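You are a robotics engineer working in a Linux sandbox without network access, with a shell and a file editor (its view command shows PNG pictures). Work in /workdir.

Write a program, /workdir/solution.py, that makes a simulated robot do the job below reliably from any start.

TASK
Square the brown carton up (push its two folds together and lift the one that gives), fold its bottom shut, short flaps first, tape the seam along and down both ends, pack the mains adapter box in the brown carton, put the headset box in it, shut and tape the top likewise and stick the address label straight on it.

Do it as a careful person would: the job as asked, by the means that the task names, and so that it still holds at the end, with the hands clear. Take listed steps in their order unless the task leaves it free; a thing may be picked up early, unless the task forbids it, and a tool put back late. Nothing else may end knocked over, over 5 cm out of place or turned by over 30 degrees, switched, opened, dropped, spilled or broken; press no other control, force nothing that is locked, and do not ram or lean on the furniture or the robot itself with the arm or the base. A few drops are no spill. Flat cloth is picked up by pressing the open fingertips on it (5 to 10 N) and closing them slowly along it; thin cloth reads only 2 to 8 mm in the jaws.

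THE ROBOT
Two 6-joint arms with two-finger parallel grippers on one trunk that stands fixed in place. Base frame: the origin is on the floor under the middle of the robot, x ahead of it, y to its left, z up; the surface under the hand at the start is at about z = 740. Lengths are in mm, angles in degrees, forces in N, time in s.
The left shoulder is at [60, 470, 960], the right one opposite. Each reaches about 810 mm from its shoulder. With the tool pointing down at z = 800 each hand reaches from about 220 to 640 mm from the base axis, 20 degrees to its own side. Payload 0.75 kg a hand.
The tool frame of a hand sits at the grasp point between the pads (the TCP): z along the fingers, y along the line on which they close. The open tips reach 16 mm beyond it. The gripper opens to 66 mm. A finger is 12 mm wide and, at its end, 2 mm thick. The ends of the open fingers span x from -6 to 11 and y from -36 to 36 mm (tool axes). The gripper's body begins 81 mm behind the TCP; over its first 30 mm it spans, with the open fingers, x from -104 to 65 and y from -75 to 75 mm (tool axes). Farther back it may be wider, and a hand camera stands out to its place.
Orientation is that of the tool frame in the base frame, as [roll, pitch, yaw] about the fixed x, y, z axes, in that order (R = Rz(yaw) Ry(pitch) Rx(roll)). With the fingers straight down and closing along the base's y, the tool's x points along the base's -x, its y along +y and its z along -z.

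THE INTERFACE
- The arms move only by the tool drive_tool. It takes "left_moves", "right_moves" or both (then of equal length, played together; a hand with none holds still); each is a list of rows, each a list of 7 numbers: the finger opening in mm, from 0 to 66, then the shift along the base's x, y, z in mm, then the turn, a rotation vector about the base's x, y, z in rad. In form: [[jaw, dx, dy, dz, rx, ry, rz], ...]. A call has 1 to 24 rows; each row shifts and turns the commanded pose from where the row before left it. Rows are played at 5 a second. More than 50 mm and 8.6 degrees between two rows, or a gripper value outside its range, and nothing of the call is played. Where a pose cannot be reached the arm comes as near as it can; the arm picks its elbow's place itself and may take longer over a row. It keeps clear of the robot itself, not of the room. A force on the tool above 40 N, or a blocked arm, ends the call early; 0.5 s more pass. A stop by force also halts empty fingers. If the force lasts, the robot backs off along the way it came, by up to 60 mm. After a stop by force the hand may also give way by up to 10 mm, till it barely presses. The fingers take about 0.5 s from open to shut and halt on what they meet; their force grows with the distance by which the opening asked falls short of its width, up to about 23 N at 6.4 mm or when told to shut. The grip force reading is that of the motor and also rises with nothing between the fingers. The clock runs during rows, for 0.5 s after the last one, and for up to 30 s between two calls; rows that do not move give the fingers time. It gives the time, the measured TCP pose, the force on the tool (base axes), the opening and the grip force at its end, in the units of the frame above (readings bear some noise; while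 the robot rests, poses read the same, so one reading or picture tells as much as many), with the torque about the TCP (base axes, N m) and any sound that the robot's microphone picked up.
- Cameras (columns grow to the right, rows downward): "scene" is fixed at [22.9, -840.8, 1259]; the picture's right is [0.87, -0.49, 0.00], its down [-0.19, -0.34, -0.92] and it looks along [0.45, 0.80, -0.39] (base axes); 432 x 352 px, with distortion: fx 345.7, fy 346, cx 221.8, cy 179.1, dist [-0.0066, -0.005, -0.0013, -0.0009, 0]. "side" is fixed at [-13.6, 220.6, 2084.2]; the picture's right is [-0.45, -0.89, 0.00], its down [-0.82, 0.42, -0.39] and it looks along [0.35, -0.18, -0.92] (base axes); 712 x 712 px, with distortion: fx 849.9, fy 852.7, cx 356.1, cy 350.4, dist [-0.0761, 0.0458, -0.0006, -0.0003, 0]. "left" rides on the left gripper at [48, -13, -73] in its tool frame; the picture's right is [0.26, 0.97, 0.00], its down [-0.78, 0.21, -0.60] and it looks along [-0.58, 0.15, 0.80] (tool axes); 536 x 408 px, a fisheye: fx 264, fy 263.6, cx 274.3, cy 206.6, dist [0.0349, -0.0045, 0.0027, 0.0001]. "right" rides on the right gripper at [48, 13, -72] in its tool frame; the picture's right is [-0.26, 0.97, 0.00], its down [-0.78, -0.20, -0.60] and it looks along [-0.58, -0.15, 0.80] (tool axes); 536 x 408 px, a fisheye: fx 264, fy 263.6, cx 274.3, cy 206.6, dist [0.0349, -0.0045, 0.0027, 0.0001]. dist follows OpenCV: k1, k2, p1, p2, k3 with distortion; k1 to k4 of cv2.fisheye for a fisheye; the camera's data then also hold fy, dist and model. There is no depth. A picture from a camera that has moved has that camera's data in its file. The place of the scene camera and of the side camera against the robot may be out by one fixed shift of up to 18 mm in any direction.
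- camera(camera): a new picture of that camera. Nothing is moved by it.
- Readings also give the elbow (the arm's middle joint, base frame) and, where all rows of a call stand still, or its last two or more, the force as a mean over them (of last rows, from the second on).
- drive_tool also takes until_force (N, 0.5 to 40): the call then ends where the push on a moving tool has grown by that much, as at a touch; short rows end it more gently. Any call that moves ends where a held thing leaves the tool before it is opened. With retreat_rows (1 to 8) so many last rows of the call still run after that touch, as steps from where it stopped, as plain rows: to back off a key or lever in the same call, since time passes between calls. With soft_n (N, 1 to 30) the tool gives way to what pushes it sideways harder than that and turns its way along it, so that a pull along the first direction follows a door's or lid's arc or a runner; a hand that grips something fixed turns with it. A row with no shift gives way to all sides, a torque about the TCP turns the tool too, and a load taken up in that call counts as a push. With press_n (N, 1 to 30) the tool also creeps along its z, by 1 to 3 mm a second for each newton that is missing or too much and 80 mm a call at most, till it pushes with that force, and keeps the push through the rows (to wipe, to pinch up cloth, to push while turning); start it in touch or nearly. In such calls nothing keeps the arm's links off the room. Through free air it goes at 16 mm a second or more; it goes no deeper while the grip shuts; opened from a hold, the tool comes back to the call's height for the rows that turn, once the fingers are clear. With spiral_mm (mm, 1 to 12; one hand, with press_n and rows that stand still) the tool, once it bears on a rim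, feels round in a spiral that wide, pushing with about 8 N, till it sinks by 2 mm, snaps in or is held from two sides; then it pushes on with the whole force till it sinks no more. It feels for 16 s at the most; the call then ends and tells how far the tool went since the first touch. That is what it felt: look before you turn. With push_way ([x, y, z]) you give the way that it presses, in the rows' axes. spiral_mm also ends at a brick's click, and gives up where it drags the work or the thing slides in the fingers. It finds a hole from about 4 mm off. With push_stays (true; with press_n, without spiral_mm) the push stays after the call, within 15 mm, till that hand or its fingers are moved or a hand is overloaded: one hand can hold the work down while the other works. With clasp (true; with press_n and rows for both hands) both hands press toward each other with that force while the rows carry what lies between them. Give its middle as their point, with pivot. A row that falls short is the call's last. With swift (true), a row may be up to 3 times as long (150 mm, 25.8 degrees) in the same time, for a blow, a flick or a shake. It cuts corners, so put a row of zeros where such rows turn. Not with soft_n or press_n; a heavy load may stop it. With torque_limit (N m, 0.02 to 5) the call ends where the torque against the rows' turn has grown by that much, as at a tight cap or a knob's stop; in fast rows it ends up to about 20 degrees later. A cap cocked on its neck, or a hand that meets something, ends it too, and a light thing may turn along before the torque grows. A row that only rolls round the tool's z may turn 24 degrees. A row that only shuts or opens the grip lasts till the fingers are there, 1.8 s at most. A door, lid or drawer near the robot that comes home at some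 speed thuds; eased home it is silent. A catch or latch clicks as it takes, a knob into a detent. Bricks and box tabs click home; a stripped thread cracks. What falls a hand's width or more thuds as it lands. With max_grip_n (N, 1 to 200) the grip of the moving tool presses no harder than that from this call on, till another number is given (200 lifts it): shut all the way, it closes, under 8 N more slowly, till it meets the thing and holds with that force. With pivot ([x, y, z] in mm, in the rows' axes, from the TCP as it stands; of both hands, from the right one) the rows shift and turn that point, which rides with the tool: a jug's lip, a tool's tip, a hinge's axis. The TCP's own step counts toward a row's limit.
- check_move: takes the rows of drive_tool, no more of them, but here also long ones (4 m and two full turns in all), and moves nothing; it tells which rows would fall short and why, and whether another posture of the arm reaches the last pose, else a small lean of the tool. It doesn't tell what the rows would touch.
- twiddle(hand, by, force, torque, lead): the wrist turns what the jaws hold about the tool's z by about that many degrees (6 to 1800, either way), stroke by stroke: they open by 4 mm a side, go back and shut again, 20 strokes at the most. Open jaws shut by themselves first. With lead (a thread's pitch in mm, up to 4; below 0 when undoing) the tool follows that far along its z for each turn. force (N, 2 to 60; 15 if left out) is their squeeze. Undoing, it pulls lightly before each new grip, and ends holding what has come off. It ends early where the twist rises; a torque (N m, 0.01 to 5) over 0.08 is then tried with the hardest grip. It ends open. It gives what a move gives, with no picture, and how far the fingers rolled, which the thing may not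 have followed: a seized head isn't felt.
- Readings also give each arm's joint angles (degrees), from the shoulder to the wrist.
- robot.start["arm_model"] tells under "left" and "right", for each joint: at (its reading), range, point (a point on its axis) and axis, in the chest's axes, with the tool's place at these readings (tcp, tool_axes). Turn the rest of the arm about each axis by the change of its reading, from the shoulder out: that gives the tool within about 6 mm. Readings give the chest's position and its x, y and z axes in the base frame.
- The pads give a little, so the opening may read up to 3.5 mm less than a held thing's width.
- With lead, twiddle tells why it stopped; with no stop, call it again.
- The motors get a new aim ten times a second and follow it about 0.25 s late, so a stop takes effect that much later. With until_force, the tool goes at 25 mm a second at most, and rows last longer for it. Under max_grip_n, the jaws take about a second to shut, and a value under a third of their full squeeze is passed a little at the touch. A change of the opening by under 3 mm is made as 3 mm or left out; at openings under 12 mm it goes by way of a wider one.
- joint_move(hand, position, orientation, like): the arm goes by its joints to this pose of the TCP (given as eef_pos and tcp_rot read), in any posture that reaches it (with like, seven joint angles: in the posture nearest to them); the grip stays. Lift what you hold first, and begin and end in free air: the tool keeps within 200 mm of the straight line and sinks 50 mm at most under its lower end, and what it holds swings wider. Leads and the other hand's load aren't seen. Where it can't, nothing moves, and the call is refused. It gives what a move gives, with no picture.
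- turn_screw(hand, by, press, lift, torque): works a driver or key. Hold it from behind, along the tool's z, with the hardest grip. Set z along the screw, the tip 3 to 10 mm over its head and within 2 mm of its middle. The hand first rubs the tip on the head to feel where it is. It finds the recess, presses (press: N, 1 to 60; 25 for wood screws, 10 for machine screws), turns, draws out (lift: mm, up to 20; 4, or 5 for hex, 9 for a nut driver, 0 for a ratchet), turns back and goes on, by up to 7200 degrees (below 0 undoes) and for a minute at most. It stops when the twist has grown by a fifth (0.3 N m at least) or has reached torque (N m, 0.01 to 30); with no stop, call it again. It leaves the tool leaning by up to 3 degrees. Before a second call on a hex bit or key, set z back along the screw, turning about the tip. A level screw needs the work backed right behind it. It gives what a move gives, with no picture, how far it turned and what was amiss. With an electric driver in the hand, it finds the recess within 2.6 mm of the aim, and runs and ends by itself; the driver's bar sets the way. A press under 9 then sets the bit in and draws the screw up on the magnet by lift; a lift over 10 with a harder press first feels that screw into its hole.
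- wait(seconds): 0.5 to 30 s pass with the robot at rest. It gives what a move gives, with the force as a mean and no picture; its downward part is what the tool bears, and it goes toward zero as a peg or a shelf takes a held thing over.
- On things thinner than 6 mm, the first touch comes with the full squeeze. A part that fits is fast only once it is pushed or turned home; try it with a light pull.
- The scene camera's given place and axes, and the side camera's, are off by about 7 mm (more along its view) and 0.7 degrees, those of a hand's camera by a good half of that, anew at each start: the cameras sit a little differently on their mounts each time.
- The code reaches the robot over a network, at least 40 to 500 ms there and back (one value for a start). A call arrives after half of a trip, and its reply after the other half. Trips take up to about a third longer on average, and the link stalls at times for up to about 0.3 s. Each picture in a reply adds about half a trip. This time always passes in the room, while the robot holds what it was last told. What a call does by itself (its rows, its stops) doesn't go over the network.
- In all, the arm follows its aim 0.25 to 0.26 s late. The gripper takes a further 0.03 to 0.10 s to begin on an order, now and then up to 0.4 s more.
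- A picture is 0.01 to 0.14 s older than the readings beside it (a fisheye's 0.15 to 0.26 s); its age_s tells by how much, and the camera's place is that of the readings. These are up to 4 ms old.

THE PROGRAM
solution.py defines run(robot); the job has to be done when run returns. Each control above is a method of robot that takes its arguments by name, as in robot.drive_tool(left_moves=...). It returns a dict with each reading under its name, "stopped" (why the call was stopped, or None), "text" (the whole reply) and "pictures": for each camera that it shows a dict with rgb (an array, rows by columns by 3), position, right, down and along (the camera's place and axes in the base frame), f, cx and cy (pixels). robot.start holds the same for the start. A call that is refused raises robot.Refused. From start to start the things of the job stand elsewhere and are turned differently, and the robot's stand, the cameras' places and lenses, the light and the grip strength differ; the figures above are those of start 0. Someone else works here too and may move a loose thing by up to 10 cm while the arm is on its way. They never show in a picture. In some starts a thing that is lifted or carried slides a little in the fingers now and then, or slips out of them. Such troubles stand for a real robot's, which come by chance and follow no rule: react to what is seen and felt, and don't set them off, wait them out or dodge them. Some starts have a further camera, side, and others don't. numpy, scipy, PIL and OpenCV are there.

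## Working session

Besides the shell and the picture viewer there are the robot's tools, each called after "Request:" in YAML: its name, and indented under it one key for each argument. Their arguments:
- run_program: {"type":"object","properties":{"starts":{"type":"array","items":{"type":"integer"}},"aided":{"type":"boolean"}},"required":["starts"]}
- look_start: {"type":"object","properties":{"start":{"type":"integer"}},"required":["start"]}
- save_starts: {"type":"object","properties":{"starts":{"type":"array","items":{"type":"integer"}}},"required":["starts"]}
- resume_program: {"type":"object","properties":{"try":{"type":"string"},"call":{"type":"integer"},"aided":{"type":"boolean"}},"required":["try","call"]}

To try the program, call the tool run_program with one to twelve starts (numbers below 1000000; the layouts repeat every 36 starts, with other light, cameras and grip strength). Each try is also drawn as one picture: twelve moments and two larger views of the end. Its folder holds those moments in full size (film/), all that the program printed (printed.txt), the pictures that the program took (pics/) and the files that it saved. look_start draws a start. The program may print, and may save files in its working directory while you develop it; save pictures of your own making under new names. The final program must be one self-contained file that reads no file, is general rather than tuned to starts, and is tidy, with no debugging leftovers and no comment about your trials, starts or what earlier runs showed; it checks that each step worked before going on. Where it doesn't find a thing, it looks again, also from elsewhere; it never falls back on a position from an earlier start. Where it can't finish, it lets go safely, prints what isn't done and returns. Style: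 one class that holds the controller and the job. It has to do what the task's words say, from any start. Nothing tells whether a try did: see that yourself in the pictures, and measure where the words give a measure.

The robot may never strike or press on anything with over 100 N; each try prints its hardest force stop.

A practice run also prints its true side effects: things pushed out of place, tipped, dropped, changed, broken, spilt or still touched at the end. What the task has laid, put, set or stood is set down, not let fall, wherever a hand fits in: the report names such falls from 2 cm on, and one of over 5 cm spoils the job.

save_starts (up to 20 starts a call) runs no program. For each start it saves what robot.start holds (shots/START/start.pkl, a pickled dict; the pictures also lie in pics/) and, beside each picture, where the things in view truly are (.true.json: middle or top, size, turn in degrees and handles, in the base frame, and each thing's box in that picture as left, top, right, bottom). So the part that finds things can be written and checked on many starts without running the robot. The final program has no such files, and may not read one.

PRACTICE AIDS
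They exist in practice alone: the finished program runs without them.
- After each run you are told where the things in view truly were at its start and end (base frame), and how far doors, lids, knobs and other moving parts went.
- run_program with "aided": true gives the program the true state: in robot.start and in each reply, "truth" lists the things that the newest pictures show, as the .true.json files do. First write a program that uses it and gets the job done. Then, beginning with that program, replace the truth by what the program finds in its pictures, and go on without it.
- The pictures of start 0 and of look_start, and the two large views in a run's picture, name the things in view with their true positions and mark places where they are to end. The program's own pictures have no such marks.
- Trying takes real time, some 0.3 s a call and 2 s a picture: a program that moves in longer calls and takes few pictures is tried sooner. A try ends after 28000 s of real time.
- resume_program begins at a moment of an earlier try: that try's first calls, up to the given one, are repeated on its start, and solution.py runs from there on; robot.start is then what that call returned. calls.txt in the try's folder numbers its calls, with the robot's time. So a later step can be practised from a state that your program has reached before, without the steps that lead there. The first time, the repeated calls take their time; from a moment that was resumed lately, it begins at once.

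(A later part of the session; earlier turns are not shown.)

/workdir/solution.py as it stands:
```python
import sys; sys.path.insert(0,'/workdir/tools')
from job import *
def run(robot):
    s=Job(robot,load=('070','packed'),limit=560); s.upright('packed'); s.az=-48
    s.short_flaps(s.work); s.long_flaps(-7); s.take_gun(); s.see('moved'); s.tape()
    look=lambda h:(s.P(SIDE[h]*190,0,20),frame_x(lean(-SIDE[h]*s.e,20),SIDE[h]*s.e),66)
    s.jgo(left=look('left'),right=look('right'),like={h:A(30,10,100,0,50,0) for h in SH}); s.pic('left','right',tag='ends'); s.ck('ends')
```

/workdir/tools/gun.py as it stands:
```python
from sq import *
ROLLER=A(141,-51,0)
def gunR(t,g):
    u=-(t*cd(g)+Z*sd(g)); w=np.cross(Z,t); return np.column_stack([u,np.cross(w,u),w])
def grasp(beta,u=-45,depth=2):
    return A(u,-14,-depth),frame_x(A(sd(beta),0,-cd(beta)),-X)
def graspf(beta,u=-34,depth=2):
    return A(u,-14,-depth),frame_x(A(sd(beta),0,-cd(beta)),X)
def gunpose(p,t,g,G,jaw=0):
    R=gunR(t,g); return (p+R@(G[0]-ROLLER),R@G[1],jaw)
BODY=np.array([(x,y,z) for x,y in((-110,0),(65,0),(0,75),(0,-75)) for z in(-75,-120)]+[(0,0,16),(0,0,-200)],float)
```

```bash
cd /workdir; ls; ls tools; wc -l tools/*.py solution.py
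```

```text
pics
runs
shots
solution.py
start0
tools
view
__pycache__
cal_005_start17.pkl
cal_005_start24.pkl
callat.py
dev.py
dev_old.py
dry.py
e1.py
e2.py
e3.py
film.py
geo.py
gun.py
job.py
kfit.py
layouts.pkl
layouts.py
lib0.py
rect.py
servo.py
show.py
sq.py
v.py
    5 tools/callat.py
  170 tools/dev.py
  144 tools/dev_old.py
   43 tools/dry.py
   21 tools/e1.py
   42 tools/e2.py
   31 tools/e3.py
   11 tools/film.py
   32 tools/geo.py
   11 tools/gun.py
  149 tools/job.py
   19 tools/kfit.py
   25 tools/layouts.py
   17 tools/lib0.py
   11 tools/rect.py
   23 tools/servo.py
   11 tools/show.py
   92 tools/sq.py
   13 tools/v.py
    7 solution.py
  877 total
```

```bash
cd /workdir; cat tools/dev.py; cat solution.py
```

```text
import numpy as np, cv2, pickle, os, json
from scipy.spatial.transform import Rotation as Rot
np.set_printoptions(precision=1,suppress=True,linewidth=200)
A=lambda *a: np.array(a,float)
X,Y,Z=np.eye(3)
def rot(axis,deg): return Rot.from_rotvec(np.asarray(axis,float)/np.linalg.norm(axis)*np.radians(deg)).as_matrix()
def unit(v): v=np.asarray(v,float); return v/np.linalg.norm(v)
def frame(z,y):
    z=unit(z); y=unit(np.asarray(y,float)-z*np.dot(y,z)); return np.column_stack([np.cross(y,z),y,z])
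def frame_x(z,x):
    z=unit(z); x=unit(np.asarray(x,float)-z*np.dot(x,z)); return np.column_stack([x,np.cross(z,x),z])
DOWN=np.diag([-1.,1,-1])
SH={'left':A(60,470,960),'right':A(60,-470,960)}
SG={'left':-1,'right':1}
LO=A(-175,-104,2,-175,-105,-175); HI=A(175,70,178,175,126,175)
def fk(h,q,full=False):
    s=SG[h]; R1=rot(Z,s*q[0]); el=SH[h]+R1@rot(Y,q[1])@A(60,0,300)
    R3=R1@rot(Y,q[1]+q[2]); w=el+R3[:,2]*300
    R=R3@rot(Z,s*q[3])@rot(Y,q[4])@rot(Z,s*q[5]); p=w+R[:,2]*199.7
    return (p,R,el,w) if full else (p,R)
def ik(h,p,R,like=None,both=False):
    s=SG[h]; w=p-R[:,2]*199.7-SH[h]; az=np.degrees(np.arctan2(w[1],w[0])); r=np.hypot(w[0],w[1]); d=np.linalg.norm(w); a=305.94;b=300
    if d>a+b: return None
    base=np.degrees(np.arctan2(r,w[2])); al=np.degrees(np.arccos((a*a+d*d-b*b)/(2*a*d))); be=np.degrees(np.arccos((b*b+d*d-a*a)/(2*b*d)))
    q2=base-al-11.31; q3=base+be-q2
    M=(rot(Z,az)@rot(Y,q2+q3)).T@R; out=[]
    for sg in (1,-1):
        q5=sg*np.degrees(np.arccos(np.clip(M[2,2],-1,1))); q4=np.degrees(np.arctan2(sg*M[1,2],sg*M[0,2])); q6=np.degrees(np.arctan2(sg*M[2,1],-sg*M[2,0]))
        out.append(A(s*az,q2,q3,s*q4,q5,s*q6))
    if both: return out
    if like is None: return out[0]
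    return min(out,key=lambda q:np.abs(q-like).sum())
def margin(q): return -99 if q is None else float(np.minimum(q-LO,HI-q).min())
def project(c,P):
    P=np.atleast_2d(P)-c['position']; x=P@c['right']; y=P@c['down']; z=P@c['along']; k=c['dist']
    if c['model']=='fisheye':
        r=np.hypot(x,y)+1e-9; t=np.arctan2(r,z); t2=t*t; td=t*(1+t2*(k[0]+t2*(k[1]+t2*(k[2]+t2*k[3])))); u,v=x/r*td,y/r*td
    else:
        x=x/z;y=y/z; r2=x*x+y*y; g=1+r2*(k[0]+r2*(k[1]+r2*k[4])); u=x*g+2*k[2]*x*y+k[3]*(r2+2*x*x); v=y*g+k[2]*(r2+2*y*y)+2*k[3]*x*y
    return np.stack([c['cx']+c['f']*u,c['cy']+c['fy']*v],-1)
def rays(c,uv):
    uv=np.atleast_2d(uv).astype(float); u=(uv[:,0]-c['cx'])/c['f']; v=(uv[:,1]-c['cy'])/c['fy']; k=c['dist']
    if c['model']=='fisheye':
        td=np.hypot(u,v)+1e-9; t=td.copy()
        for _ in range(8): t2=t*t; t=td/(1+t2*(k[0]+t2*(k[1]+t2*(k[2]+t2*k[3]))))
        d=np.stack([u/td*np.sin(t),v/td*np.sin(t),np.cos(t)],-1)
    else:
        x,y=u.copy(),v.copy()
        for _ in range(8):
            r2=x*x+y*y; g=1+r2*(k[0]+r2*(k[1]+r2*k[4])); x,y=(u-2*k[2]*x*y-k[3]*(r2+2*x*x))/g,(v-k[2]*(r2+2*y*y)-2*k[3]*x*y)/g
        d=np.stack([x,y,np.ones_like(x)],-1); d/=np.linalg.norm(d,axis=1)[:,None]
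    return d@np.array([c['right'],c['down'],c['along']])
def onplane(c,uv,z):
    d=rays(c,uv); return c['position']+d*((z-c['position'][2])/d[:,2])[:,None]
def ortho(c,x0,x1,y0,y1,z,res=1.):
    xs=np.arange(x1,x0,-res); ys=np.arange(y1,y0,-res); XX,YY=np.meshgrid(xs,ys,indexing='ij')
    P=np.stack([XX,YY,np.full_like(XX,z)],-1).reshape(-1,3); uv=project(c,P); uv[(P-c['position'])@c['along']<1]=-9
    return cv2.remap(c['rgb'],uv.reshape(*XX.shape,2).astype(np.float32),None,cv2.INTER_CUBIC)
def watchdog(limit):
    import threading,sys
    def end(): print('WATCHDOG'); sys.stdout.flush(); os._exit(3)
    t=threading.Timer(limit,end); t.daemon=True; t.start()
OFF17={'left':A(.95,-.03,.32,-.84,-2.1,2.24),'right':A(.49,-.11,.22,-4.19,1.65,-.78)}
def slerp(Ra,Rb,t): return Rot.from_rotvec(Rot.from_matrix(Rb@Ra.T).as_rotvec()*t).as_matrix()@Ra
def grav(h,q):
    p,R,el,w=fk(h,q,True); s=SG[h]; R1=rot(Z,s*q[0]); R3=R1@rot(Y,q[1]+q[2]); R4=R3@rot(Z,s*q[3])
    ax=[s*Z,R1[:,1],R1[:,1],s*R3[:,2],R4[:,1],s*R[:,2]]; pt=[SH[h],SH[h],el,w,w,w]; c=w+R[:,2]*80
    return np.array([sum(m*np.cross(P-pt[j],-Z)@ax[j]/100 for m,P,jm in((1.,el,1),(.6,w,2),(.9,c,5)) if j<=jm) for j in range(6)])
def jac(h,q):
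    p,R,el,w=fk(h,q,True); s=SG[h]; R1=rot(Z,s*q[0]); R3=R1@rot(Y,q[1]+q[2]); R4=R3@rot(Z,s*q[3])
    ax=[s*Z,R1[:,1],R1[:,1],s*R3[:,2],R4[:,1],s*R[:,2]]; pt=[SH[h],SH[h],el,w,w,w]
    return np.array([np.r_[np.cross(a,p-c)/1000,a] for a,c in zip(ax,pt)]).T
def servo(h,q,lean):
    G=grav(h,q); return lean*(A(.32,.2,.28,.15,.15,.33)+abs(G)*A(0,.058,.055,0,0,0))-G*A(0,.13,.12,.6,.6,0)
COMP=A(.6,.4,.35,.7,.7,2.5)
def payload(h,q,load,lean):
    if load is None: return 0
    p,R=fk(h,q); t=jac(h,q).T@np.r_[Z*load[0],np.cross(R@load[1]/1000,Z*load[0])]*COMP
    return t+.15*abs(t)*lean
def rotvec(R): return Rot.from_matrix(R).as_rotvec()
def angle(R): return np.degrees(np.linalg.norm(rotvec(R)))
class Dev:
    def __init__(s,robot,off=None,limit=420,load=None):
        watchdog(limit)
        s.robot=robot; s.r=robot.start; s.cq={}; s.jaw={}; s.T={}; s.n=0; s.off=off or {h:np.zeros(6) for h in SH}
        s.push={h:np.zeros(6) for h in SH}; s.load={}; s.sent={}; s.lean={h:np.zeros(6) for h in SH}; s.bias={h:np.zeros(6) for h in SH}
        if load:
            import glob
            S=pickle.load(open(glob.glob('/workdir/runs/%s*/ck_%s.pkl'%load)[0],'rb')); s.__dict__.update(S); s.take(robot.start); return
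        s.take(robot.start)
        for h in SH: s.sync(h); s.jaw[h]=66. if s.r[h+'_finger_gap']>62 else 0.
    def ck(s,name):
        pickle.dump({k:v for k,v in s.__dict__.items() if k not in('robot','r')},open('ck_%s.pkl'%name,'wb')); print('ck',name,'t=%.1f'%s.r['time_s'])
    def take(s,r):
        if 'left_eef_pos' in r: s.r=r
        if r.get('heard'): print('   heard',r['heard'].replace('rip, ','r,'))
        for t in r.get('truth') or []: s.T[t['name'].replace('brown carton ','').replace('brown ','')]=t
    def sync(s,h):
        s.push[h]=np.zeros(6); s.cq[h]=q=s.q(h); s.lean[h]=np.zeros(6); s.bias[h]=np.zeros(6); s.sent[h]=fk(h,q-s.off[h]+servo(h,q,0))
    def q(s,h): return np.delete(A(*s.r[h+'_joint angles']),2)+s.off[h]
    def pose(s,h): return fk(h,s.q(h))
    def cmd(s,h): return fk(h,s.cq[h])
    def force(s,h): return A(*s.r[h+'_ft_force'])
    def pic(s,*cams,tag=''):
        out=[]
        for c in cams:
            r=s.robot.camera(camera=c); s.take(r); p=r['pictures'][c]; out.append(p)
            s.n+=1; pickle.dump(dict(p=p,r={k:v for k,v in s.r.items() if k not in('pictures','truth')},T=dict(s.T),cam=c),open(f'p{s.n:03d}_{tag}_{c}.pkl','wb'))
        return out
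    def go(s,left=None,right=None,step=30,turn=6,**kw):
        W={h:w for h,w in (('left',left),('right',right)) if w is not None}
        W={h:(w if isinstance(w,list) else [w]) for h,w in W.items()}
        cur={h:s.cmd(h) for h in W}; Q={h:[(s.cq[h],s.jaw[h],s.push[h])] for h in W}
        for i in range(len(next(iter(W.values())))):
            D={}; J={}; F={}
            for h in W:
                w=tuple(W[h][i])+(None,)*4; F[h]=Q[h][-1][2],(Q[h][-1][2] if w[3] is None else w[3]); p=cur[h][0] if w[0] is None else np.asarray(w[0],float); R=cur[h][1] if w[1] is None else w[1]
                J[h]=Q[h][-1][1] if w[2] is None else float(w[2]); D[h]=(cur[h],(p,R)); cur[h]=(p,R)
            n=max(1,*[int(np.ceil(max(np.linalg.norm(b[0]-a[0])/min(step,34),angle(b[1]@a[1].T)/min(turn,7))-1e-6)) for a,b in D.values()])
            n=max(n,*[int(np.ceil(np.linalg.norm((b-a)[:3])/2.5)) for a,b in F.values()])
            for h,(a,b) in D.items():
                for t in np.arange(1,n+1)/n:
                    q=ik(h,a[0]+(b[0]-a[0])*t,slerp(a[1],b[1],t),Q[h][-1][0])
                    if q is None or margin(q-s.off[h])<0 or np.abs(q-Q[h][-1][0]).max()>60: raise RuntimeError(f'{h} unreachable wp{i} t{t:.2f} {b[0]} q={q} from {Q[h][-1][0]}')
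                    Q[h].append((q,J[h],F[h][0]+(F[h][1]-F[h][0])*t))
        return s.play({h:Q[h][1:] for h in W},**kw)
    def jgo(s,left=None,right=None,like={},**kw):
        W={h:w for h,w in (('left',left),('right',right)) if w is not None}; T={h:ik(h,w[0],w[1],like.get(h,s.cq[h])) for h,w in W.items()}
        for n in range(1,200):
            Q={h:[s.cq[h]+(T[h]-s.cq[h])*t for t in np.arange(n+1)/n] for h in W}; P=[[fk(h,q) for q in Q[h]] for h in W]
            if all(np.linalg.norm(b[0]-a[0])<34 and angle(b[1]@a[1].T)<7 for p in P for a,b in zip(p,p[1:])) and max(np.abs(T[h]-s.cq[h]).max() for h in W)/n<9: break
        return s.play({h:[(q,s.jaw[h] if len(W[h])<3 or W[h][2] is None else float(W[h][2])) for q in Q[h][1:]] for h in W},**kw)
    def play(s,Q,**kw):
        N=len(next(iter(Q.values())))
        for i in range(0,N,24):
            rows={h:[] for h in Q}
            for h in Q:
                for q,jaw,*f in Q[h][i:i+24]:
                    f=f[0] if f else np.zeros(6); df=COMP*(jac(h,q).T@(f-s.push[h])); s.push[h]=f
                    s.lean[h]=np.clip(s.lean[h]+(q-s.cq[h]+.3*df)/.1,-1,1); s.cq[h]=q; s.jaw[h]=jaw
                    p,R=fk(h,q+COMP*(jac(h,q).T@f)-s.off[h]+s.bias[h]+servo(h,q,s.lean[h])+payload(h,q,s.load.get(h),s.lean[h])); p0,R0=s.sent[h]; v=rotvec(R@R0.T); v*=min(1,.149/(np.linalg.norm(v)+1e-9)); dp=(p-p0)*min(1,49.5/(np.linalg.norm(p-p0)+1e-9))
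                    rows[h].append([jaw,*map(float,dp),*map(float,v)]); s.sent[h]=p0+dp,Rot.from_rotvec(v).as_matrix()@R0
            r=s.robot.drive_tool(**{h+'_moves':rows[h] for h in Q},**kw); s.take(r)
            with open('servo.log','ab') as f: pickle.dump({h:(s.cq[h],ik(h,*s.sent[h],s.cq[h])+s.off[h],s.q(h),s.force(h),A(*r[h+'_torque'])) for h in Q},f)
            extra={k:v for k,v in r.items() if k not in s.robot.start and k not in('truth','heard') and 'joints allow' not in k and 'mean force' not in k}
            if r['stopped'] or extra: print('  !',str(r['stopped'] or extra)[:170])
            if r['stopped'] or any('out of reach' in k for k in extra):
                for h in Q: s.sync(h)
                return r['stopped'] or 'short'
    def one(s,h,*w,**kw): return s.go(**{h:list(w[0]) if isinstance(w[0],list) else w},**kw)
    def by(s,h,d,jaw=None,**kw): return s.go(**{h:(s.cmd(h)[0]+np.asarray(d,float),None,jaw)},**kw)
    def trim(s,*hs):
        for h in hs:
            e=s.cq[h]-s.q(h); e[abs(e)<.12]=0; s.bias[h]=s.bias[h]+e; s.lean[h]=np.where(e!=0,np.sign(e),s.lean[h])
        s.play({h:[(s.cq[h],s.jaw[h])] for h in hs})
    def grip(s,h,jaw,**kw): return s.go(**{h:[(None,None,jaw)]*3},**kw)
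    def wait(s,t): s.take(s.robot.wait(seconds=t))
    def jm(s,h,p=None,R=None,like=None):
        q=s.cq[h] if p is None else ik(h,p,R,s.cq[h] if like is None else like); s.lean[h]=np.clip((q-s.cq[h])/.1,-1,1); s.bias[h]=np.zeros(6)
        qc=q-s.off[h]+servo(h,q,s.lean[h]); s.sent[h]=p,R=fk(h,qc)
        r=s.robot.joint_move(hand=h,position=[float(v) for v in p],orientation=[float(v) for v in Rot.from_matrix(R).as_euler('xyz',degrees=True)],like=[float(v) for v in np.insert(qc,2,0)]); s.take(r); s.cq[h]=q
        if r['stopped']: print('  !',r['stopped'])
    def say(s,tag,hands=('left','right')):
        o=f"{tag} t={s.r['time_s']:.0f}"
        for h in hands:
            p,R=s.pose(h); o+=f" |{h[0]} {p.round().astype(int)} e{(p-s.cmd(h)[0]).round().astype(int)} F{s.force(h).round().astype(int)} g{s.r[h+'_finger_gap']:.0f}"
        print(o)
    def angles(s):
        g=lambda n:'%4s'%(int(s.T[n]['now']) if n in s.T else '?'); c=s.T['carton']
        return f"c{A(*c['centre']).astype(int)} yaw{c['yaw']:.0f} tilt{c['tilt']} walls"+''.join(g(n+' wall') for n in('left','back','right'))+' botFBLR'+''.join(g(n+' bottom flap') for n in('front','back','left','right'))+' top'+''.join(g(n+' top flap') for n in('front','back','left','right'))
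import sys; sys.path.insert(0,'/workdir/tools')
from job import *
def run(robot):
    s=Job(robot,load=('070','packed'),limit=560); s.upright('packed'); s.az=-48
    s.short_flaps(s.work); s.long_flaps(-7); s.take_gun(); s.see('moved'); s.tape()
    look=lambda h:(s.P(SIDE[h]*190,0,20),frame_x(lean(-SIDE[h]*s.e,20),SIDE[h]*s.e),66)
    s.jgo(left=look('left'),right=look('right'),like={h:A(30,10,100,0,50,0) for h in SH}); s.pic('left','right',tag='ends'); s.ck('ends')
```

```bash
cd /workdir; cat tools/job.py
```

```text
from gun import *
SIDE={'left':-1,'right':1}
class Job(Dev):
    work=A(370,-95,0); az=-48
    def see(s,tag=''):
        s.pic('side','scene',tag=tag); f,b=C(s,'carton'),C(s,'back wall'); s.c=(f+b)/2; s.c[2]+=50
        yaw=s.T['carton']['yaw']; s.th=s.T['left wall']['now']; s.ang=(yaw+180)%180-180
        s.e=rot(Z,s.ang)@X; s.n_=rot(Z,90)@s.e; print(tag,s.angles())
    def P(s,a,b,z): return s.c+a*s.e+b*s.n_+z*Z
    def both(s,f,W,**kw): return s.go(**{h:[f(h,*w) for w in W] for h in SH},**kw)
    def rest(s,*hs):
        s.jgo(**{h:(A(300,-SIDE[h]*(260 if h=='left' else 340),1040),rot(Z,SIDE[h]*45)@DOWN,66) for h in hs},like={h:A(0,0,90,0,80,0) for h in hs})
    def square(s):
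        s.see('lozenge')
        def pinch(h,c,az,th,up=0,jaw=None,out=0):
            g=SIDE[h]; e=rot(Z,az)@X; dl=rot(Z,az+th)@X; R=frame_x(lean(dl,30 if h=='left' else 0),-dl)
            return tip(A(c[0],c[1],959)+g*(110*e-(55 if g<0 else 42)*dl+out*np.cross(dl,Z))-R[:,2]*up,R,jaw)
        p=(s.c,s.ang,s.th); w=s.work
        s.jgo(**{h:pinch(h,*p,90,44,8) for h in SH}); s.both(pinch,[p+(45,44,8)]); s.both(pinch,[p+(0,44,8)],step=10); s.say('in'); s.both(pinch,[p+(0,20,2)]+[p+(0,0)]*3)
        s.both(pinch,[((s.c+w)/2,-90,50),(w,-90,90),(w+15*Y,-95,140)],turn=5); s.say('over'); print(s.angles())
        s.both(pinch,[(w,-80,100),(w,s.az-4,72)],turn=5); print(s.angles())
        s.both(pinch,[(w,s.az-4,72,0,40)]*2+[(w,s.az-4,72,70)]); s.see('open'); s.ck('open')
    def short_flaps(s,to=None):
        c,th0,az0=s.c,s.th,s.ang
        def at(h,ph,jaw,tau=0,r=46,th=90,az=s.az,up=0,gap=None):
            g=SIDE[h]; e=rot(Z,az)@X; dl=rot(Z,az+th)@X; m=-g*np.cross(dl,Z); R=frame_x(lean(m,tau),-dl); y=R[:,1]*np.sign(R[:,1]@m)
            return tip(c+g*(110*e+8*dl)+(r*sd(ph)-2*cd(ph))*m+(r*cd(ph)+2*sd(ph)+up)*Z+y*(max(jaw,4) if gap is None else gap)/2,R,jaw)
        s.jgo(**{h:at(h,0,56,0,46,th0,az0,60,4) for h in SH}); s.both(at,[(0,56,0,46,th0,az0,0,4)],step=15)
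        s.both(at,[(0,20,0,46,th0,az0,0,4)]+[(0,0,0,46,th0,az0)]*3); s.say('pinch')
        if to is not None: c=A(to[0],to[1],c[2])
        s.both(at,[(0,0,0,46,94 if to is None else 90)],turn=4,step=15); print(s.angles())
        s.both(at,[(6,0,-3),(14,0,-3),(22,8,0),(30,16,4),(38,24,10)],step=8); s.say('38'); print(s.angles())
        s.both(at,[(46,34,16,48),(55,44,22,50),(65,50,28,52)],step=8); s.say('65'); print(s.angles())
        s.both(at,[(p,50,34,54) for p in (80,95,110)],step=8); s.say('110'); print(s.angles())
        s.both(at,[(80,50,34,54),(55,50,30,56),(25,50,20,100)],step=15); s.see('short'); s.ck('short')
    def onflap(s,side,a,ph,jaw,tau,sig,r=50,back=0,gap=None):
        m=-side*s.n_; k=-np.sign(sig)*s.e; R=rot(np.cross(Z,m),tau)@frame_x(lean(k,abs(sig)),-k); y=R[:,1]*np.sign(R[:,1]@m)
        return tip(s.P(a,side*75,3)+(r*sd(ph)-2*cd(ph))*m+(r*cd(ph)+2*sd(ph))*Z+y*(max(jaw,4) if gap is None else gap)/2-back*R[:,2],R,jaw)
    def long_flaps(s,ph0=0):
        e,n=s.e,s.n_
        def hold(z,jaw=64,a=50,back=0):
            R=rot(Z,-4)@rot(e,16)@frame_x(lean(-e,28),-n); y=R[:,1]*np.sign(R[:,1]@-e)
            return tip(s.P(-a,4,z)-y*(jaw/2+1)-back*R[:,2],R,jaw)
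        def at(side,ph,jaw,tau,dz=0,r=50,back=0,gap=None):
            p,R,j=s.onflap(side,-84,ph,jaw,tau,-42,r,back,gap); return p+dz*Z,R,j
        def take(side):
            s.jgo(left=at(side,ph0,36,0,0,50,70,4)); s.go(left=at(side,ph0,36,0,0,50,0,4),step=15); s.go(left=[at(side,ph0,0,0)]*3)
        def finish(side):
            s.go(left=[at(side,52,0,50,-8),at(side,62,0,56,-13)],step=8); s.say('62'); print(s.angles())
            s.go(left=[at(side,70,10,50,-14),at(side,78,22,40,-15),at(side,86,32,28,-20),at(side,96,36,16,-24),at(side,98,36,12,-30)],step=8); s.say('96'); print(s.angles())
        press=lambda z:tip(s.P(25,42,z),frame_x(lean(-e,35),e),0)
        take(1)
        s.jgo(right=hold(110,64,52)); s.go(right=hold(45,64,60)); s.go(right=[hold(25,64,56),hold(8),hold(-8,64,44),hold(-20,64,32)],step=8); s.say('hold'); print(s.angles())
        s.go(left=[at(1,p,0,p,-p/10) for p in (14,28,42)],step=8); s.say('far42'); print(s.angles())
        s.go(right=[hold(0,50,42,10),hold(5,50,42,90)],step=15); print(s.angles())
        s.go(right=hold(30,50,-60,120)); finish(1)
        s.jgo(right=press(110)); s.go(right=press(20)); s.go(right=press(-22),step=8)
        s.go(left=[at(1,80,36,12),at(1,70,36,0,40,50,70)]); s.see('far'); s.ck('far')
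        take(-1); s.go(left=[at(-1,p,0,p,-p/10) for p in (14,28,42)],step=8); s.say('near42'); print(s.angles()); finish(-1)
        s.go(left=[at(-1,85,36,12),at(-1,60,36,12),at(-1,40,36,5,0,60),at(-1,30,50,0,0,85,30)],step=12); s.see('long'); s.ck('long')
        s.shut()
    def holdlong(s,a,z,b=0,jaw=66,sig=45):
        R=frame_x(lean(s.e,sig),-s.e); return tip(s.P(a,b,z),R,jaw)
    def shut(s,a=-45):
        s.go(left=[s.holdlong(a-30,110),s.holdlong(a,60)]); s.go(left=[s.holdlong(a,30),s.pressing(s.holdlong(a,0),-6*Z),s.pressing(s.holdlong(-50,-4),-16*Z)],step=8); s.say('shut')
        s.by('right',A(0,0,45)); s.by('right',60*s.e-60*s.n_+20*Z); s.see('shut'); s.ck('shut')
    def gun_true(s):
        g=s.T['blue tape gun']; p,R=s.pose('right'); c=A(*g['centre']); d=c-A(*g['handles'][0])
        return c,frame(d,R@s.G[1][1])@frame(A(95,15,0),Y).T
    def gun_state(s,tag):
        if 'blue tape gun' not in s.T: return
        c,Rg=s.gun_true(); p,R=s.pose('right'); r=c+Rg@ROLLER-s.c; u=Rg[:,0]; F=s.force('right'); G=Rg.T@(p-c)
        print(tag,'t=%.0f'%s.r['time_s'],'roller',A(r@s.e,r@s.n_,r[2]).round().astype(int),'gam %.0f'%np.degrees(np.arctan2(-u[2],u@s.e)),'lean %.0f'%np.degrees(np.arcsin(Rg[2,2]*-1)*-1),'G',G.round().astype(int),'b%.0f'%np.degrees(np.arcsin(u@R[:,2])),'F',A(F@s.e,F@s.n_,F[2]).round().astype(int),'M%.2f'%(A(*s.r['right_torque'])@s.n_),'g%.1f'%s.r['right_finger_gap'])
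    def take_gun(s):
        g=s.T.get('blue tape gun',{'centre':[400,-411,769],'yaw':10}); c=A(*g['centre']); Rg=rot(Z,g['yaw']); s.home=c,Rg; G=graspf(8,-38,5)
        at=lambda up,jaw:(c+Rg@G[0]+up*Z,rot(Z,7)@Rg@G[1],jaw)
        s.jgo(right=at(160,50),like={'right':A(0,0,90,0,80,170)}); s.go(right=at(40,50)); s.go(right=at(0,50),step=10); s.say('gun',['right']); s.go(right=[at(0,0)]*7,max_grip_n=18)
        def arc(b): p,R,j=at(0,0); nose=c+Rg@A(153,-14,-29); return nose+rot(Rg[:,1],b*.8)@(p-nose),rot(Rg[:,1],-b*.2*b/45)@R,j
        s.go(right=[arc(b) for b in range(5,46,5)],step=8); s.go(right=[arc(45)]*4,max_grip_n=200); s.G=graspf(51,-40,0); s.pic('side','scene',tag='seat'); s.load['right']=(4.3,A(52,0,45))
        s.by('right',A(0,0,30),step=8); s.by('right',A(0,0,100))
    def roller(s,a,z,g,b=0,ln=0,yaw=0):
        c=s.P(a,b,z); p,R,j=gunpose(c,-s.e,g,s.G); L=rot(Z,yaw)@rot(s.e,ln); return c+L@(p-c),L@R,j
    def regrip(s):
        s.pic('side','scene'); g=s.T['blue tape gun']; p,R=s.pose('right'); c=A(*g['centre']); d=R.T@(c-A(*g['handles'][0])); v=s.G[1][1]
        Rg=frame(d,v)@frame(A(95,15,0),Y).T
        s.G=(Rg.T@(R.T@(p-c)),Rg.T); print('G',s.G[0],'beta %.0f'%np.degrees(np.arcsin(s.G[1][0,2])))
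    def aside(s,z,a=-60,b=48,az=-55,spin=300):
        return tip(s.P(a,b,z),frame_x(lean(rot(Z,az)@s.e,48),-Z)@rot(Z,spin),0)
    def put_gun(s):
        c,Rg=s.home; G=graspf(8,-38,5); p,R=c+Rg@G[0],rot(Z,7)@Rg@G[1]; nose=c+Rg@A(153,-14,-29)
        arc=lambda b,up=0,jaw=0:(nose+rot(Rg[:,1],b)@(p-nose)+up*Z,R,jaw)
        s.jgo(right=arc(45,110),like={'right':A(0,0,90,0,80,170)}); s.go(right=arc(45,10),step=15); s.go(right=[arc(b) for b in range(40,-1,-5)],step=8); s.load.pop('right')
        s.go(right=arc(0)); s.say('down',['right']); s.go(right=[arc(0,0,50)]*3); s.go(right=arc(0,160,50)); s.G=None
    def carry(s,to,az):
        def at(h,c,a,out,f=0):
            m=-SIDE[h]*rot(Z,a)@X; return s.pressing(tip(c-m*(113.5+out),frame_x(lean(m,20),-m),66,A(-8,0,0)),f*m)
        c=s.c-18*Z; t=A(to[0],to[1],c[2]); a=s.ang
        s.jgo(like={h:A(30,10,100,0,50,0) for h in SH},**{h:at(h,c+90*Z,a,25) for h in SH}); s.both(at,[(c,a,20)]); s.both(at,[(c,a,0),(c,a,0,5)],step=8); s.say('hold')
        s.both(at,[(c+8*Z,a,0,5),(t+8*Z,az,0,5),(t-2*Z,az,0,5),(t,az,0),(t,az,20)],step=20,turn=4); s.both(at,[(t+90*Z,az,30)]); s.see('carried')
    def flip(s,f=8):
        c=s.c-85*Z; e=s.e; mid=A(c[0],c[1],930); end=A(c[0],c[1],828)
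        def at(h,c,roll,out,f=0,pitch=14):
            m=-SIDE[h]*e; u=rot(e,roll)@Z; p=pitch*cd(roll)
            return s.pressing(tip(c-m*(113.5+out),frame_x(m*cd(p)-u*sd(p),np.cross(e,u)*s.fs),0),f*m)
        def st(t): s.pic('side','scene',tag=t); s.say(t); print(s.angles())
        s.jgo(like={h:A(30,10,100,90,50,0) for h in SH},**{h:at(h,c+110*Z,0,40,0,30) for h in SH})
        s.both(at,[(c,0,20)]); s.both(at,[(c,0,0),(c,0,0,f)],step=8); s.say('clasp')
        s.both(at,[(c+30*Z,0,0,f,10),(mid,0,0,f,0)],step=12); st('lift')
        s.both(at,[(mid,s.rs*r,0,f,0) for r in range(15,91,15)]); st('half')
        s.both(at,[(mid,s.rs*r,0,f,0) for r in range(105,181,15)]); st('over'); r=s.rs*180
        s.both(at,[(end+30*Z,r,0,f,10)],step=20); s.both(at,[(end-3*Z,r,0,f)],step=8); s.say('down')
        s.both(at,[(end,r,0),(end,r,20),(end+120*Z,r,50,0,30)]); s.ck('flipped')
    fs=1; rs=-1
    def upright(s,tag):
        s.top=841; s.see(tag); s.c[2]=841
        if s.e[1]>0: s.e=-s.e; s.n_=-s.n_; s.ang-=180
    def splay(s):
        def at(h,b,z):
            g=SIDE[h]; return tip(s.P(g*8,g*b,z),frame_x(lean(-g*s.e,38),g*s.e),0)
        s.jgo(like={h:A(30,10,100,0,50,0) for h in SH},**{h:at(h,45,130) for h in SH}); s.both(at,[(45,42)]); s.both(at,[(70,42),(110,40)],step=8); s.say('splay'); print(s.angles())
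        s.both(at,[(60,45),(60,130)]); s.rest('right'); s.upright('splayed'); s.ck('splayed')
    def pack(s,name,a,d,tilt):
        t=s.T[name]; c=A(*t['centre']); L,W,H=t['size']; u=rot(Z,t['yaw'])@X; hand=lambda u,more=0:frame_x(lean(u,tilt+more),-u)
        u=max((u,-u),key=lambda u:-999 if (q:=ik('left',c,hand(u))) is None else -abs(q[5]))
        at=lambda z,jaw:(c-d*u+(H/2-2+z)*Z,hand(u),jaw)
        s.jgo(left=at(110,66),like={'left':A(30,10,100,0,50,0)}); s.go(left=at(30,66)); s.go(left=at(0,66),step=10); s.go(left=[at(0,0)]*3); s.go(left=at(200,0)); s.say('got',['left'])
        put=lambda a,z,jaw=0,more=0:(A(*s.P(a,0,0)[:2],747+H-2+z),hand(s.e,more),jaw); a0=-22+tilt*1.4
        s.jgo(left=put(a0-15,205,0,15)); s.go(left=[put(a0,140,0,4),put(a0,45)],step=15); s.go(left=[put(a,45),put(a,3)],step=8); s.say('put',['left']); s.pic('side','scene',tag='put'); print(s.T[name]['centre'],s.angles())
        s.go(left=[put(a,3,66)]*2); s.go(left=[put(a,40,66),put(a0,140,66,4),put(a0-15,190,66,15)],step=15); s.upright('packed'); print(s.T[name])
    def roll(s,a,z,g,fe=0,fz=0,ln=0):
        p,R,j=s.roller(a,z,g,s.db,ln); F=fe*s.e+fz*Z; M=np.cross(s.P(a,s.db,z)-p,F)/1000
        return p,rot(s.n_,4*M@s.n_)@R,j,np.r_[F,M]
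    def pressing(s,w,f,pt=TIP):
        return (*w[:3],np.r_[f,np.cross(w[1]@pt,f)/1000])
    def where(s,tag):
        s.regrip(); s.gun_state(tag)
    def tape(s):
        r=s.roll; s.db=6
        s.jgo(right=r(200,20,85),like={'right':A(50,0,120,0,40,0)}); s.regrip(); s.go(right=r(150,-58,112)); s.ck('up'); s.go(right=r(122,-58,112),step=8); s.go(right=r(122,-58,112,-9)); s.gun_state2('a')
        s.go(right=r(122,-2,112,-9),step=6); s.gun_state2('b'); s.go(right=[r(119,12,110,-4),r(112,20,105),r(103,18,100),r(103,15,98,0,-10)],step=6); s.gun_state2('c')
        s.go(right=r(50,15,85,0,-10),step=8); s.gun_state2('e'); print(s.angles()); s.ck('top'); at=lambda z,f=0:s.pressing(s.aside(z,-30,53,-58,295),-f*Z)
        s.go(left=[s.pressing(s.holdlong(-50,3),0*Z),s.holdlong(-60,20),s.holdlong(-70,60,30)]); s.jgo(left=at(50)); s.go(left=[at(3),at(3,14)],step=10); s.say('aside')
        s.go(right=r(-30,15,68,0,-10),step=8); s.gun_state2('f'); s.db=9; s.go(right=r(-104,15,40,0,-10),step=8); s.gun_state2('g')
        s.go(right=[r(-108,15,33,0,-3),r(-124,13,30),r(-126,-6,30),r(-122,-8,30,9)],step=6); s.gun_state2('h')
        s.go(right=r(-122,-80,30,9),step=6); s.gun_state2('i'); s.ck('down')
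        s.go(right=[r(-126,-80,30),r(-150,-76,34),r(-170,-40,45),r(-185,40,70)],step=12)
        s.go(left=[(None,None,None,np.zeros(6)),(s.cmd('left')[0]+A(0,0,25),),(s.cmd('left')[0]+A(60,120,80),)]); s.go(right=r(-100,110,85)); s.put_gun(); s.see('taped'); s.ck('taped')
    def gun_state2(s,tag):
        if tag in 'agi': s.pic('side',tag=tag); s.gun_state(tag)
```

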